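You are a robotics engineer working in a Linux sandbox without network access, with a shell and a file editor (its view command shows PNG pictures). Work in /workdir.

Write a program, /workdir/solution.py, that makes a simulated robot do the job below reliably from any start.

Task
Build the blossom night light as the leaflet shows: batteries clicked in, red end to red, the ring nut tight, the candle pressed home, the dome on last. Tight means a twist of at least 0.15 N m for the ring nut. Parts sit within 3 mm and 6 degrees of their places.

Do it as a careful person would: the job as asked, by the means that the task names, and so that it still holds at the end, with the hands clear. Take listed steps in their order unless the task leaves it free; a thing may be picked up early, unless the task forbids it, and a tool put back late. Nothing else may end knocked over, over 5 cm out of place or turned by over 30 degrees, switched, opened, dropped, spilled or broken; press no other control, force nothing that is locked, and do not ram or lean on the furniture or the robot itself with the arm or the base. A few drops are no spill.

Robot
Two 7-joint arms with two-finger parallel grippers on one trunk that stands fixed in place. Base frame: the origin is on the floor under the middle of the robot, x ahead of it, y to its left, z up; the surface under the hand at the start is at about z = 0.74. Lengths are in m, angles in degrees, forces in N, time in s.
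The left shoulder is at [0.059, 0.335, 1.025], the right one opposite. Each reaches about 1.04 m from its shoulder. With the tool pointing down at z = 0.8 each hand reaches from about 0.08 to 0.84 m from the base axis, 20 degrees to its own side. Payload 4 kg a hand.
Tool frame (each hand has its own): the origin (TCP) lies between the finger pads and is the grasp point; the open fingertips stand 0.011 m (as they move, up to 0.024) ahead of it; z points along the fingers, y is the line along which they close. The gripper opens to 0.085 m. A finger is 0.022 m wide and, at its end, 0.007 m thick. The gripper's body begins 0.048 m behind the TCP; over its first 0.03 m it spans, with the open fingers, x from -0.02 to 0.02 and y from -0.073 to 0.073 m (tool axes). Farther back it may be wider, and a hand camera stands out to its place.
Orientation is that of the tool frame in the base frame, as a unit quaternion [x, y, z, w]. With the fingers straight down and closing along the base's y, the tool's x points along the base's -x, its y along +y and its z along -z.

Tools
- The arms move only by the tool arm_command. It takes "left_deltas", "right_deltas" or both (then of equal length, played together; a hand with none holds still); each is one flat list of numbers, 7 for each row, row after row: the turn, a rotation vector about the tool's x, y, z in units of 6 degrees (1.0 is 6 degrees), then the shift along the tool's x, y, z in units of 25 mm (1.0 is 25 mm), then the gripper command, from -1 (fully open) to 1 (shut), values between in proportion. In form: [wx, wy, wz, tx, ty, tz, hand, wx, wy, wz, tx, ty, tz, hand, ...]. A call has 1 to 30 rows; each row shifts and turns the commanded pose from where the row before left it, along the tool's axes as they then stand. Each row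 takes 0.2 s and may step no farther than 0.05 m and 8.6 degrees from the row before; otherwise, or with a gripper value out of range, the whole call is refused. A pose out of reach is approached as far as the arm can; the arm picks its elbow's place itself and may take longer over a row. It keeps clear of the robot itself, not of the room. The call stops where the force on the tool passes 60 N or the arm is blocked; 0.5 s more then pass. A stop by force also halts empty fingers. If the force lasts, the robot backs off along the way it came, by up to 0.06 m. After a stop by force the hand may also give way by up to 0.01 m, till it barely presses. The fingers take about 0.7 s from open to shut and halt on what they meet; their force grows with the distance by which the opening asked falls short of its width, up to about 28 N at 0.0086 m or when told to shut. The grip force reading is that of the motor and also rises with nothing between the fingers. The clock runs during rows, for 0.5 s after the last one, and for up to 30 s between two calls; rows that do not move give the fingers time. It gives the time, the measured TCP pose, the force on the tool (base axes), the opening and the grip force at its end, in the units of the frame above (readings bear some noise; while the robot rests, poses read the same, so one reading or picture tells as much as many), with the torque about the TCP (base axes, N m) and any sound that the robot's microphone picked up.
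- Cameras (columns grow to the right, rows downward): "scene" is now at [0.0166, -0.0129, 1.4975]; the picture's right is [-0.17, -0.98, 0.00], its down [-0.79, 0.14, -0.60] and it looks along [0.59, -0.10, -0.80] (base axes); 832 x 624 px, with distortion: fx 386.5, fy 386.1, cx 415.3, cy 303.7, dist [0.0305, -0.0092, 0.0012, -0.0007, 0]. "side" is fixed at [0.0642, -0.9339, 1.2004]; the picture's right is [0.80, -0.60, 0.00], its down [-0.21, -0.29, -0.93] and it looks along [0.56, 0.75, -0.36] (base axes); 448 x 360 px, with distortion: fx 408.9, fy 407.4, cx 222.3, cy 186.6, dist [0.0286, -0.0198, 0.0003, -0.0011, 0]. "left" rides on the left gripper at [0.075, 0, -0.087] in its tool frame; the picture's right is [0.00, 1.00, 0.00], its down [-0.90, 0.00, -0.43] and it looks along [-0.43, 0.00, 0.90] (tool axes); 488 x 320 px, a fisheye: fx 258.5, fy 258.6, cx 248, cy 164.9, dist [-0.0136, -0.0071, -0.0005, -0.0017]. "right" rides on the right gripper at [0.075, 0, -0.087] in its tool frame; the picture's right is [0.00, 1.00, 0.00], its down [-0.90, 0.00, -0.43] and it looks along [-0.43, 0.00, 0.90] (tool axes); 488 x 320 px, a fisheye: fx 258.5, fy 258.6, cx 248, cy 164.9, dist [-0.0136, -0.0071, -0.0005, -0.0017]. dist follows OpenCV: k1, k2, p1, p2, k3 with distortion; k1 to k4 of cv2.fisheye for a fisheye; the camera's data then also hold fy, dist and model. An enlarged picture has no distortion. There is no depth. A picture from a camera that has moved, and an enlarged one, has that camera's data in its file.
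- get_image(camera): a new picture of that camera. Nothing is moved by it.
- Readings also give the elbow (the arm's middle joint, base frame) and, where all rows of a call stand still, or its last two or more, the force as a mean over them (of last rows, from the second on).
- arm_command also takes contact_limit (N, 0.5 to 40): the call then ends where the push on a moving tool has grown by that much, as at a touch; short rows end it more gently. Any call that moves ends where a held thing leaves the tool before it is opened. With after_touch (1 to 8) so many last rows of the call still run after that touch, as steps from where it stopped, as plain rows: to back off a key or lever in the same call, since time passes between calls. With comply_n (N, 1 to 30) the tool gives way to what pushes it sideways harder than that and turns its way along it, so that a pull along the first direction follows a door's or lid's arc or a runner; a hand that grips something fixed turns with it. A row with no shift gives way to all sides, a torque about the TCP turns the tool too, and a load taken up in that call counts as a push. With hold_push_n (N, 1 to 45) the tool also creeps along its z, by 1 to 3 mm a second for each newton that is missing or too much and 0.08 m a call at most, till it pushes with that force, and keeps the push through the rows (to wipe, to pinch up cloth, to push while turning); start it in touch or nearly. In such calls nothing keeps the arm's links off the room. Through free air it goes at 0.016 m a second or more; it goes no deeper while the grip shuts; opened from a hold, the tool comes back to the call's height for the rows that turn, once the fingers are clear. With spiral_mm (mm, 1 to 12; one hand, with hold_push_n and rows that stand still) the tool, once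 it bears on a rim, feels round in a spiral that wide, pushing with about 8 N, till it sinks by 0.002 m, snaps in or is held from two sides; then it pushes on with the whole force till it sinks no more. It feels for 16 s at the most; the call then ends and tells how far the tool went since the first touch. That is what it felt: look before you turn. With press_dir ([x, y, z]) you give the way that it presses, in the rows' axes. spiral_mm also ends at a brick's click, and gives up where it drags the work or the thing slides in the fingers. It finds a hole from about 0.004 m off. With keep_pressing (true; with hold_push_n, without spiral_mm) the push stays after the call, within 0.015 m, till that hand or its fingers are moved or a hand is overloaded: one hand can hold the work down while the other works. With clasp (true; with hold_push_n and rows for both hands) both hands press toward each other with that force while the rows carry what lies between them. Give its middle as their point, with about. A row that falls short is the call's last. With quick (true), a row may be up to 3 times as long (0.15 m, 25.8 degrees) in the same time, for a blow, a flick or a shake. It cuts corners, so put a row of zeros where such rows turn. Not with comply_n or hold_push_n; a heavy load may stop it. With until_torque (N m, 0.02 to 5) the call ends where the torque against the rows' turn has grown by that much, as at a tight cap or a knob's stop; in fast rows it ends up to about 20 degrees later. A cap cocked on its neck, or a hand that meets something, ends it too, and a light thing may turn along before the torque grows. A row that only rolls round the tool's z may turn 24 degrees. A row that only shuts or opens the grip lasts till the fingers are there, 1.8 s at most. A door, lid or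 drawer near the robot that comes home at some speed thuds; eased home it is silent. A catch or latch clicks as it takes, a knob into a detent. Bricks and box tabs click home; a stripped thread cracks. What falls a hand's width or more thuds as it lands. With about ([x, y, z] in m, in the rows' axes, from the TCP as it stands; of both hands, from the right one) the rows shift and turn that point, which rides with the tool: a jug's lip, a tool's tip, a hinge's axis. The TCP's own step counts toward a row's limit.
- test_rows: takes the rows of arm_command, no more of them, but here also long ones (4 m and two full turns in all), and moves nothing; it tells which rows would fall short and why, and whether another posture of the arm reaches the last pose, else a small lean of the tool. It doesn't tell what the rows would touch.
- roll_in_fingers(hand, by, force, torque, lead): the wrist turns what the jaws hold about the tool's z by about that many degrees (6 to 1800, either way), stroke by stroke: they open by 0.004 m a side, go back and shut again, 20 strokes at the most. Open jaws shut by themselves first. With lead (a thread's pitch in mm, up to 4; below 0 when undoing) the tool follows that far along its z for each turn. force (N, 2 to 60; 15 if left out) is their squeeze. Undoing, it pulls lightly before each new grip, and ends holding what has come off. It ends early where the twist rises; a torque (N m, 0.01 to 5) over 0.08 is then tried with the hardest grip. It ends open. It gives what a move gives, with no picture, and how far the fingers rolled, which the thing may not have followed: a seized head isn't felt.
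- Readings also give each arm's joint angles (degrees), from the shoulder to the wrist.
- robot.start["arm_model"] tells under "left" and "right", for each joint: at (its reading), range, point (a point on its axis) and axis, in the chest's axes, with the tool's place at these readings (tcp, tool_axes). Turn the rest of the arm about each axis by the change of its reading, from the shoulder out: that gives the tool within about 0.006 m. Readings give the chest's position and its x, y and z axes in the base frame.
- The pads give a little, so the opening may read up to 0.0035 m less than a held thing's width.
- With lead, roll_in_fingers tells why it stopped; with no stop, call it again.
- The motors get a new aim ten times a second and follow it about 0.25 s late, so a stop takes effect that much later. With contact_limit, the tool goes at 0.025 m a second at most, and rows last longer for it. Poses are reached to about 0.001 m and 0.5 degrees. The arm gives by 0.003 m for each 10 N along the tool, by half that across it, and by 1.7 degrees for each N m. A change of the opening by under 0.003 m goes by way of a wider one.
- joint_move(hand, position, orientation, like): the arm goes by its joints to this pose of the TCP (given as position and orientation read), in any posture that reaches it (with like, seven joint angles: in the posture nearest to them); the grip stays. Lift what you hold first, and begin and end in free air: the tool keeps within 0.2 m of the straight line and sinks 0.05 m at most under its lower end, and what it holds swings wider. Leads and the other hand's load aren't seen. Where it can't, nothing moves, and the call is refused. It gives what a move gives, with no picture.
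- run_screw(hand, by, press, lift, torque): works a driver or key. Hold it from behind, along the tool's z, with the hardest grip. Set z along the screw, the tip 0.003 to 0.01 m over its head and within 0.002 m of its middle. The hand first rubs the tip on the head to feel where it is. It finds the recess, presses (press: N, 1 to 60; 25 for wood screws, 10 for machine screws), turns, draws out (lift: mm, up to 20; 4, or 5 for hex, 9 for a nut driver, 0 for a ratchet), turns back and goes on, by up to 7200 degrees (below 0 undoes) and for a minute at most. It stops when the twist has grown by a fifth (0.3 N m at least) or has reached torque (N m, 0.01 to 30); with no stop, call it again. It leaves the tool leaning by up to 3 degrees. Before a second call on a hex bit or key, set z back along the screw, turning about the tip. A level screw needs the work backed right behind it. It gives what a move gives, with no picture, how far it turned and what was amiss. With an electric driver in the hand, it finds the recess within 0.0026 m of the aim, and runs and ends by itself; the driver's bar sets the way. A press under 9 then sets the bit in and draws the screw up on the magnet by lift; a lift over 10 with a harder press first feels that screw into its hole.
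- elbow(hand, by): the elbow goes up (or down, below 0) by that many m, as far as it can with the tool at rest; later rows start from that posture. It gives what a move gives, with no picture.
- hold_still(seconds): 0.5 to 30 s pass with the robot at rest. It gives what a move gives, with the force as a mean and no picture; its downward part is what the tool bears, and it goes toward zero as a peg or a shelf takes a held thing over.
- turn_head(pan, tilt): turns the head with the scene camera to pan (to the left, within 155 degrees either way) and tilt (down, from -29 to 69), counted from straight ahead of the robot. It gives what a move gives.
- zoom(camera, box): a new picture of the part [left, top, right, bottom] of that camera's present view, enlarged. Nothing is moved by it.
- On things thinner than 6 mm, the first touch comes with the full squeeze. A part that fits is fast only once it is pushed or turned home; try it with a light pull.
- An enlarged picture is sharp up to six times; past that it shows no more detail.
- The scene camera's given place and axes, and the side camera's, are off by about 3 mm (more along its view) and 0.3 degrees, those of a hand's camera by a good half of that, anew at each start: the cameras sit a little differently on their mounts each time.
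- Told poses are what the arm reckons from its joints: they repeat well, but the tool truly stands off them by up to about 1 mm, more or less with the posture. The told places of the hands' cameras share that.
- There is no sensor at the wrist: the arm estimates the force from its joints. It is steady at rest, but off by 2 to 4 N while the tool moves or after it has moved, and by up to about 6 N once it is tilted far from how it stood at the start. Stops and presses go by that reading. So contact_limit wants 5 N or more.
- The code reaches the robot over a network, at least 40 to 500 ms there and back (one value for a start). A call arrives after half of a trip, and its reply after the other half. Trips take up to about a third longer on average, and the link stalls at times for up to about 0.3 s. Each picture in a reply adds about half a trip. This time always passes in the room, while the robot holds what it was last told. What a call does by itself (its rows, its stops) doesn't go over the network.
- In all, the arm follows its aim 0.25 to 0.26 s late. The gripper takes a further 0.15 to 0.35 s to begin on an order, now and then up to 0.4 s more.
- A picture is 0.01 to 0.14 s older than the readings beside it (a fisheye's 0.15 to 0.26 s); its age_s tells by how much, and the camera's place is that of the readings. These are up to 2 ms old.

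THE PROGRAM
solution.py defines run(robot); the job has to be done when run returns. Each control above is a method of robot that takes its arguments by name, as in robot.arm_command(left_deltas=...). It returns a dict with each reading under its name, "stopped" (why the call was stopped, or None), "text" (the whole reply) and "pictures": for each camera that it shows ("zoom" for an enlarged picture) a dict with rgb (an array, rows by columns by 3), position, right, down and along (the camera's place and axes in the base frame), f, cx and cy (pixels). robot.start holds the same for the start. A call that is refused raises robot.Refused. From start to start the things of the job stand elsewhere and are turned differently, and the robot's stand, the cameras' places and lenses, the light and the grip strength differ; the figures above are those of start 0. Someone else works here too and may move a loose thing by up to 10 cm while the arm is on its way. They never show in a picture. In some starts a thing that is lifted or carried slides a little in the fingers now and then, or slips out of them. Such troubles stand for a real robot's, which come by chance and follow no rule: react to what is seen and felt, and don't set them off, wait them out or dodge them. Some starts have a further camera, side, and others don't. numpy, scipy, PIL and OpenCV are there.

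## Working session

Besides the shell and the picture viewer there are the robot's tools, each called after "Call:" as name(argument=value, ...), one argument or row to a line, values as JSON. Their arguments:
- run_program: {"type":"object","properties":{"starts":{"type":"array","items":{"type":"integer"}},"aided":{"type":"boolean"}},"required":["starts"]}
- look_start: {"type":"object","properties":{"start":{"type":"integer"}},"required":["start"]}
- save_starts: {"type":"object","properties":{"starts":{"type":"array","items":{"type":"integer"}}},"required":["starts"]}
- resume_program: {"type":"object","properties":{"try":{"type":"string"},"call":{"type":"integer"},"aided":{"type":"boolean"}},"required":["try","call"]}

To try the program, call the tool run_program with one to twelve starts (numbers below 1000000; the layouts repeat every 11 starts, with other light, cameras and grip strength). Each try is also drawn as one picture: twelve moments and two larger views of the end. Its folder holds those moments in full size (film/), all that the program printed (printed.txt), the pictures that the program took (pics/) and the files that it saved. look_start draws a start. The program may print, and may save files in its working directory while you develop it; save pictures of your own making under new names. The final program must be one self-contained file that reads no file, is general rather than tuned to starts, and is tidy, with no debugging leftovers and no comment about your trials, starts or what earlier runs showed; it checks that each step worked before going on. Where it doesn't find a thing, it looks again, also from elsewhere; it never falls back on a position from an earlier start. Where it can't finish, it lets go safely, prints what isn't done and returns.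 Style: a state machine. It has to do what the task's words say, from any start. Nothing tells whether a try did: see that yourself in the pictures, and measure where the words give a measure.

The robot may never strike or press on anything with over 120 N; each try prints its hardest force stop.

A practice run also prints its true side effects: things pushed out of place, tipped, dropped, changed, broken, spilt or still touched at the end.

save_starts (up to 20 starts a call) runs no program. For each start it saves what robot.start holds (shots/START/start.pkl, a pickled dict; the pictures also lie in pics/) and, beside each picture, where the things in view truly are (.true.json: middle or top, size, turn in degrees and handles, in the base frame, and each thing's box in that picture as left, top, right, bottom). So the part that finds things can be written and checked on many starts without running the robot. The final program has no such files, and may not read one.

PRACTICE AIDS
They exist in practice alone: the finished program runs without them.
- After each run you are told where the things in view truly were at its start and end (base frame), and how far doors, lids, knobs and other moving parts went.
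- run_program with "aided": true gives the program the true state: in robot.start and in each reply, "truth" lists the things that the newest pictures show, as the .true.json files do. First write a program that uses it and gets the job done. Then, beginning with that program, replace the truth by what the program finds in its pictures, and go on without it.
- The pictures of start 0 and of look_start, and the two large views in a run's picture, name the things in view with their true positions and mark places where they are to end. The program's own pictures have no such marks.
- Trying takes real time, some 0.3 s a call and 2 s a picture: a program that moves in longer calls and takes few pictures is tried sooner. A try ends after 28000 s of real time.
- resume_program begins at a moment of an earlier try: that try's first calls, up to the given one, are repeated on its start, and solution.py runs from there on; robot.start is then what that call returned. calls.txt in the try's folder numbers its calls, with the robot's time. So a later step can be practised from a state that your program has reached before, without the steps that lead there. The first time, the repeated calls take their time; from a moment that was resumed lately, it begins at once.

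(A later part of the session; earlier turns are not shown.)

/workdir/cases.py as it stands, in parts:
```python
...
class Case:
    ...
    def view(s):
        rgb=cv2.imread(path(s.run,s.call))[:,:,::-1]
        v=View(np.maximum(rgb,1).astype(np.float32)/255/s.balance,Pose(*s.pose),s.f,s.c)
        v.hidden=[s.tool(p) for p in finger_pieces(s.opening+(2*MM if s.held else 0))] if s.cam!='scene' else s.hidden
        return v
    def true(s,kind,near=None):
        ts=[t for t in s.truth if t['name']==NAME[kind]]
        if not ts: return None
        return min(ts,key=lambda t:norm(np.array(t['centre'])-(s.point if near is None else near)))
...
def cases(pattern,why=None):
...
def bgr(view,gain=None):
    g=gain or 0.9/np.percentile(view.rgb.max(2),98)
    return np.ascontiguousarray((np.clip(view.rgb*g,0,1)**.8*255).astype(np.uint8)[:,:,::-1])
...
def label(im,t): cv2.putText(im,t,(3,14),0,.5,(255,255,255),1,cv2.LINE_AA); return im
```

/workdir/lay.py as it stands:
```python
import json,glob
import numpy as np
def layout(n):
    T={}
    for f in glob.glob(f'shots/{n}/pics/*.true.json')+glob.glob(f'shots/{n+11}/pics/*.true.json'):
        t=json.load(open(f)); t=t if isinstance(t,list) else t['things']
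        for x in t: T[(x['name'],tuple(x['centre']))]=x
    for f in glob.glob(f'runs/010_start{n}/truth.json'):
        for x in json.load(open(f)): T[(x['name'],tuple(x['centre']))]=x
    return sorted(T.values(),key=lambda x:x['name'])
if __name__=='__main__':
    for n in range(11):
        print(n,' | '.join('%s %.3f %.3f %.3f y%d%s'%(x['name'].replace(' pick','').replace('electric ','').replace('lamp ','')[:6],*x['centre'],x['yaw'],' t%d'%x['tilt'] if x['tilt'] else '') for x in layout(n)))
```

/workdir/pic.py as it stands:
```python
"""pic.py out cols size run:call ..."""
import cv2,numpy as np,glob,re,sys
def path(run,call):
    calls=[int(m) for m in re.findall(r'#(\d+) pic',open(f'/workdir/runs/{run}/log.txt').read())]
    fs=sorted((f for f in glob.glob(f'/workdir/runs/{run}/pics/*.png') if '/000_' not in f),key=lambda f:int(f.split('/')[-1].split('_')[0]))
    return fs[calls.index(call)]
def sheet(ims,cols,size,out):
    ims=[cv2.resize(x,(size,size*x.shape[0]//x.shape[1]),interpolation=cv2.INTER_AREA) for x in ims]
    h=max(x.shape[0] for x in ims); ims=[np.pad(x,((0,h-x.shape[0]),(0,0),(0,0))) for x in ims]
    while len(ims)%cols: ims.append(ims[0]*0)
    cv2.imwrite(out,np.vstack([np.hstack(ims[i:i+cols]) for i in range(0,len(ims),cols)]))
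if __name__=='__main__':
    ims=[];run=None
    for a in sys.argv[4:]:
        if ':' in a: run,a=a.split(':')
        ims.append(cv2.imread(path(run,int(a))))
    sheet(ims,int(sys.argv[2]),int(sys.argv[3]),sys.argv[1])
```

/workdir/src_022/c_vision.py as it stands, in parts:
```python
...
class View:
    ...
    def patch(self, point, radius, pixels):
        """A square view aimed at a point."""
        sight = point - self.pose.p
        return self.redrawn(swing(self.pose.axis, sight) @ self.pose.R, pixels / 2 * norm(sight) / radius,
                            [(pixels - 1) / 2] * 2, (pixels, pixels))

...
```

```bash
cd /workdir; cat t_meas.py; cat t_fall.py | head -40; cat t_sur2.py | head -40; cat t_tight.py; ls runs | cut -c1-3 | sort | uniq -c | tr '\n' ' '; df -h . | tail -1
```

```text
from cases import *
"""t_meas.py pattern [kinds]: reruns measure_loose on the recorded pairs of views"""
cs=[c for c in cases(sys.argv[1]) if 'two_views' in c.why]
kinds=sys.argv[2].split(',') if len(sys.argv)>2 else list(MARKS)
for a,b in zip(cs,cs[1:]):
    if a.run!=b.run or not np.allclose(a.point,b.point) or b.call-a.call>4: continue
    bn=b.bench()
    th=min(bn.loose,key=lambda t:norm(t.pose(Z*GRIPS[t.kind][0]*MM*.8)-b.point))
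    if th.kind not in kinds: continue
    t0=time.time(); pose,score=measure_loose(th,[a.view,b.view],bn.fixtures,[t for t in bn.built if t.kind in MARKS])
    c=pose(Z*MID[th.kind]*MM); t=b.true(th.kind,c) or a.true(th.kind,c)
    e=c-t['centre'] if t else np.zeros(3)
    if os.environ.get('A') or norm(e)>2.7*MM or score<.7 or (th.kind in PICKS and abs(pose.tilt-t['tilt'])>5):
        print(b.tag,th.kind,f's{score:.2f} t{pose.tilt:.0f}/{t and t["tilt"]}',fv(e),f'{time.time()-t0:.1f}s')
from t_plan import *
"""t_fall.py mode n seed"""
mode,N=sys.argv[1],int(sys.argv[2]); rng=np.random.default_rng(int(sys.argv[3]))
def setup(n,planted):
    J=job(n); J.fitted={('battery',0):Thing('battery',Pose(HOLDERS[0],turn(X,-90)))}
    if mode=='well': J.loose=[t for t in J.loose if t.kind!='battery']; return J
    J.fitted.update(deck=Thing('deck',Pose(Z*RIM_TOP)),nut=Thing('nut',Pose(Z*NUT_SEAT)))
    gone=['deck','nut','battery','battery']
    if mode!='candle': J.fitted['candle']=Thing('candle',Pose(Z*CANDLE_SEAT))
    gone.append('candle')
    for i in planted: J.fitted[('pick',i)]=Thing(DECK_PATTERN[i],Pose(DECK_HOLES[i]+Z*(RIM_TOP-PICK_DEPTH))); gone.append(DECK_PATTERN[i])
    for k in gone:
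        t=[t for t in J.loose if t.kind==k]
        if t: J.loose.remove(t[0])
    return J
def rest(kind,xy,head,tilt,floor):
    R=turn(Z,head)@turn(Y,tilt); t=Thing(kind,Pose(np.zeros(3),R)); return Thing(kind,Pose(level(xy-t.middle,floor-t.lowest),R))
def free(J,t):
    a=[(t.pose(Z*h*MM),r*MM) for h,r in BEADS[t.kind]]
    pts=np.vstack(pieces_of(t.kind,t.pose))
    for o in J.built+J.loose:
        if o.kind in ('deck',) or o.kind not in BEADS or (o.kind=='battery' and mode!='well'): continue
        if o.kind=='dome':
            if np.linalg.norm((pts-o.pose.p)[:,:2],axis=1).min()<.081: return False
            continue
        for h,r in BEADS[o.kind]:
            loc=o.pose.inverse()(pts)
            if np.any((np.hypot(loc[:,0],loc[:,1])<r*MM)&(abs(loc[:,2]-h*MM+4*MM)<8*MM)): return False
    rr=np.linalg.norm((pts-J.lamp.p)[:,:2],axis=1)
    if mode=='well': return rr.min()>.01 and rr.max()<.061
    if mode=='deck': return rr.min()>.016 and norm(flat(t.pose.p-J.lamp.p))<.085
    return rr.min()>.09 and Room([Thing(k,p) for k,p in J.boards.items()]).clearance(pts)>-.001
ok=0
for it in range(N):
    n=rng.integers(11); k=rng.integers(8) if mode!='inv' else rng.integers(4,8)
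    if mode=='candle': k=0
    order=list(rng.permutation(4))+list(4+rng.permutation(4)); J=setup(n,order[:k]); kind={'candle':'candle','well':'battery'}.get(mode,DECK_PATTERN[order[k]])
    t=[t for t in J.loose if t.kind==kind]
    if t: J.loose.remove(t[0])
    while True:
"""survey on recorded overview sets (runs with cases.pkl and the 010 set)"""
from cases import *
from lay import layout
from dev import load
class Fake:
    class Refused(Exception): pass
def old(n):
    cs=[load(f) for f in sorted(glob.glob(f'runs/010_start{n}/pics/*.png'))[4:11]]
    cam=Camera(None,'scene',cs[0])
    vs=[View(np.maximum(c['rgb'],1).astype(np.float32)/255,Camera.told(c),c['f'],[c['cx'],c['cy']]) for c in cs[1:]]
    cam.balance_on(vs,table_grid(.015)); return vs,cam.balance
def report(tag,b,truth,dt):
    out=[]; used=set()
    for t in b.loose+[Thing('base',b.lamp)]:
        c=t.pose(Z*MID[t.kind]*MM); ts=[x for x in truth if x['name']==NAME[t.kind]]
        if not ts: out.append('GHOST '+t.kind+fv(c)); continue
        x=min(ts,key=lambda x:norm(np.array(x['centre'])-c)); e=norm(np.array(x['centre'])-c)*1000; used.add(tuple(x['centre']))
        bad=e>14 or (t.kind in PICKS+('candle',) and (x['tilt']>30)!=t.lying)
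        if t.kind in('base','deck'): out.append('%s e%.0f y%.1f'%(t.kind,e,wrap(t.pose.yaw-x['yaw'])))
        elif bad or t.score<.6: out.append('%s%s%s e%.0f s%.2f'%('BAD ' if bad else '',t.kind,'~'*t.lying,e,t.score))
    miss=[x['name']+fv(x['centre'],1000,0) for x in truth if x['name'] in NAME.values() and tuple(x['centre']) not in used and not any(norm(flat(np.array(x['centre'])-t.middle))<.02 for t in b.built)]
    print(tag,'%.0fs'%dt,len(b.loose),list(b.boards),' | '.join(out),'MISSING' if miss else '',*miss)
if __name__=='__main__':
  if sys.argv[1]=='old':
    for n in (0,2,3,4,5,7,8,9,10):
        b=Bench.__new__(Job); b.dome_taken=False; b.lamp=None; b.fitted={}; b.loose=[]; b.boards={}; vs,bal=old(n); t0=time.time(); b.survey(vs); report(f'{n} {fv(bal,1,2)}',b,layout(n),time.time()-t0)
  else:
    cs=[c for c in cases(sys.argv[1]) if 'overview' in c.why or '_ovw' in c.why]
    for i in range(0,len(cs)-5,6):
        g=cs[i:i+6]; b=g[0].bench()
        if not b.lamp: continue
        truth={(x['name'],*np.round(x['centre'],2)):x for c in g for x in c.truth}; t0=time.time(); b.survey([c.view for c in g]); report(g[0].tag+' fitted %d'%len(b.fitted),b,list(truth.values()),time.time()-t0)
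import re,glob,sys
for f in sorted(glob.glob('runs/'+sys.argv[1]+'/log.txt')):
    t=open(f).read()
    m=re.search(r'=== fit_nut(?!.*=== fit_nut)(.*?)=== tighten(.*?)=== fit_candle',t,re.S)
    if not m: continue
    sp=[re.sub(r'.*?F(\[[^]]*\]).*spir3 ?(.{0,30}).*',r'\1\2',l)[:12] for l in m[1].split('\n') if 'spir' in l]
    ld=[l for l in m[1].split('\n') if l.startswith('load')][-1]
    tot=0;out=[];prev=None
    for l in m[2].split('\n'):
        q=re.match(r'  #\d+ \d+s [lr](\d+) \[(\S+) (\S+) (\S+)\] f(\S+) l\d+ op(\S+)',l)
        if q:
            fh=float(q[5]); 
            if float(q[6])<34 and prev is not None: tot+=round((prev-fh)%360) if abs((prev-fh+180)%360-180)>3 else 0
            prev=fh; p=(float(q[2]),float(q[3]))
        q=re.match(r'lamp \ds base \[(\S+) (\S+) \S+ y(\S+)',l)
        if q and prev is not None: out.append('%d:%.0f(%.1f)'%(tot,float(q[3]),((float(q[1])-p[0])**2+(float(q[2])-p[1])**2)**.5))
    print(f[5:-8],sp,ld[ld.index(' in ['):],tot,*out[:1],*out[-3:])
      1 002       1 003       1 004       1 005       1 006       1 007       1 008       1 009      11 010       1 011       1 012       1 013       4 014       4 015       4 016       1 017       8 018      11 019       8 020      11 021      11 022       6 023 /dev/vda        252G  6.4G   75G   8% /
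```

```bash
cd /workdir; export OMP_NUM_THREADS=1; (time python3 t_meas.py '02[0-3]_*' > /tmp/meas_old.txt 2>&1) 2>&1 | grep real & python3 t_tight.py '02[23]_*' | cut -c1-170; wait; wc -l /tmp/meas_old.txt
```

```text
022_start44 ['[0 -1 2]stop']  in [0.6 0.5 22.1] [1.1 -0.0] TRUEin [2.1 0.0 21.6] 1110 300:-91(1.8) 1080:-92(2.6) 1095:-92(2.5) 1110:-102(2.9)
022_start45 ['[0 -2 1]stop']  in [-0.3 0.1 21.6] [0.7 0.0] TRUEin [1.7 0.2 20.4] 1124 300:-94(1.0) 1095:-95(1.4) 1109:-97(1.5) 1124:-105(1.6)
022_start46 []  in [0.4 0.2 21.4] [1.3 0.0] TRUEin [1.1 -0.4 20.9] 1125 300:-90(0.2) 1094:-94(1.3) 1110:-98(1.0) 1125:-99(0.9)
022_start47 []  in [-0.2 0.3 21.7] [0.5 0.0] TRUEin [1.2 -0.4 21.2] 1126 301:-86(1.9) 1095:-89(1.7) 1111:-93(1.7) 1126:-94(2.6)
022_start48 ['[1 -1 0]stop']  in [-0.3 0.6 22.6] [1.5 -0.1] TRUEin [1.1 0.1 21.4] 1125 300:-91(0.8) 1095:-93(1.1) 1109:-100(1.2) 1125:-105(0.8)
022_start49 []  in [-0.2 0.1 21.6] [0.5 -0.0] TRUEin [1.3 0.5 21.4] 1109 300:-88(1.0) 1080:-88(1.5) 1094:-89(1.2) 1109:-102(1.4)
022_start50 []  in [0.1 -0.3 22.4] [0.6 0.0] TRUEin [1.6 1.6 21.5] 1155 300:-90(0.5) 1124:-95(1.3) 1140:-96(1.9) 1155:-108(2.0)
022_start51 ['[-1 -1 2]sto']  in [0.0 1.0 20.7] [1.2 -0.1] TRUEin [0.7 0.4 20.9] 1141 300:-98(3.2) 1111:-107(2.0) 1126:-107(1.7) 1141:-113(1.7)
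022_start52 ['[1 2 2]stopp']  in [-0.4 0.4 20.4] [0.9 -0.1] TRUEin [-0.3 0.5 20.4] 1110 300:-89(1.3) 1081:-90(1.0) 1095:-90(1.2) 1110:-99(1.1)
022_start53 []  in [-0.6 0.7 21.5] [0.5 0.0] TRUEin [0.2 -0.0 20.3] 1125 300:-1(1.2) 1095:-2(1.1) 1110:-5(1.4) 1125:-17(1.5)
022_start54 []  in [-1.0 0.7 21.3] [0.6 -0.9] TRUEin [0.5 0.6 19.8] 1124 300:-89(0.4) 1094:-91(0.9) 1109:-97(1.3) 1124:-105(0.8)
023_start55 []  in [-0.0 0.0 21.8] [0.6 -0.1] TRUEin [2.5 0.1 18.3] 1842 300:89(0.5) 1812:165(7.9) 1827:164(9.2) 1842:159(9.6)
023_start56 ['[0 -2 3]stop']  in [-0.4 -0.1 21.7] [1.0 0.0] TRUEin [0.4 -1.2 20.7] 1410 300:-79(0.9) 1380:-84(0.6) 1395:-90(0.7) 1410:-103(0.8)
023_start57 []  in [-0.1 0.5 21.7] [0.8 -0.1] TRUEin [0.6 -0.0 20.8] 1156 301:-92(1.9) 1126:-98(1.9) 1141:-99(1.6) 1156:-110(1.4)
023_start59 ['[1 -0 2]stop']  in [-1.1 0.0 21.6] [0.9 -0.0] TRUEin [-0.2 -0.1 20.5] 1109 300:-92(1.3) 1080:-93(0.2) 1094:-97(0.4) 1109:-106(1.2)
023_start60 ['[-1 -2 -1]st']  in [-1.5 0.4 21.4] [0.6 -1.2] TRUEin [-1.3 -0.1 20.9] 1109 300:-89(0.9) 1080:-89(0.4) 1094:-90(0.5) 1109:-100(0.7)
real	3m28.212s
61 /tmp/meas_old.txt
```

```bash
cd /workdir; export OMP_NUM_THREADS=1; cat > t_nz.py <<'EOF'
from cases import *
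cs={c.call:c for c in cases(sys.argv[1])}
ims=[]
for k in map(int,sys.argv[2:]):
    k=min(cs,key=lambda x:abs(x-k)); c=cs[k]; t=c.true('nut'); b=c.true('base')
    v=c.view.patch(c.lamp.p+Z*.06,.04,300); ims.append(label(bgr(v),c.tag)); print(k,t and (t['centre'],t['yaw'],t['tilt']),b and (b['centre'],b['yaw'],b['tilt']))
sheet(ims,4,300,'v/nz.png')
EOF
python3 t_nz.py 023_start55 191 197 205 212 219 225 245 300 350 400 412 515
```

```text
191 ([0.647, -0.197, 0.844], 0.0, 11) ([0.643, -0.196, 0.772], -91.0, 0)
197 ([0.648, -0.197, 0.806], 9.0, 38) ([0.643, -0.196, 0.772], -91.0, 0)
205 ([0.648, -0.192, 0.806], 70.0, 28) ([0.644, -0.195, 0.772], -92.0, 0)
212 ([0.643, -0.196, 0.808], 162.0, 55) ([0.641, -0.204, 0.772], -167.0, 0)
219 ([0.643, -0.207, 0.806], 27.0, 37) ([0.64, -0.204, 0.772], -168.0, 0)
225 ([0.642, -0.208, 0.808], -20.0, 52) ([0.643, -0.201, 0.772], -168.0, 0)
245 ([0.646, -0.201, 0.806], -34.0, 37) ([0.649, -0.199, 0.772], -179.0, 0)
300 ([0.654, -0.208, 0.806], 6.0, 34) ([0.655, -0.2, 0.772], 170.0, 0)
349 ([0.663, -0.201, 0.806], 76.0, 36) ([0.658, -0.198, 0.772], 170.0, 0)
401 ([0.663, -0.194, 0.807], 127.0, 48) ([0.657, -0.195, 0.772], 168.0, 0)
411 ([0.666, -0.195, 0.808], 60.0, 48) ([0.666, -0.189, 0.772], 159.0, 0)
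513 ([0.666, -0.192, 0.805], 65.0, 33) ([0.666, -0.189, 0.772], 159.0, 0)/workdir/cases.py:43: RuntimeWarning: divide by zero encountered in scalar divide
  g=gain or 0.9/np.percentile(view.rgb.max(2),98)
/workdir/cases.py:44: RuntimeWarning: invalid value encountered in multiply
  return np.ascontiguousarray((np.clip(view.rgb*g,0,1)**.8*255).astype(np.uint8)[:,:,::-1])
/workdir/cases.py:44: RuntimeWarning: invalid value encountered in cast
  return np.ascontiguousarray((np.clip(view.rgb*g,0,1)**.8*255).astype(np.uint8)[:,:,::-1])
```

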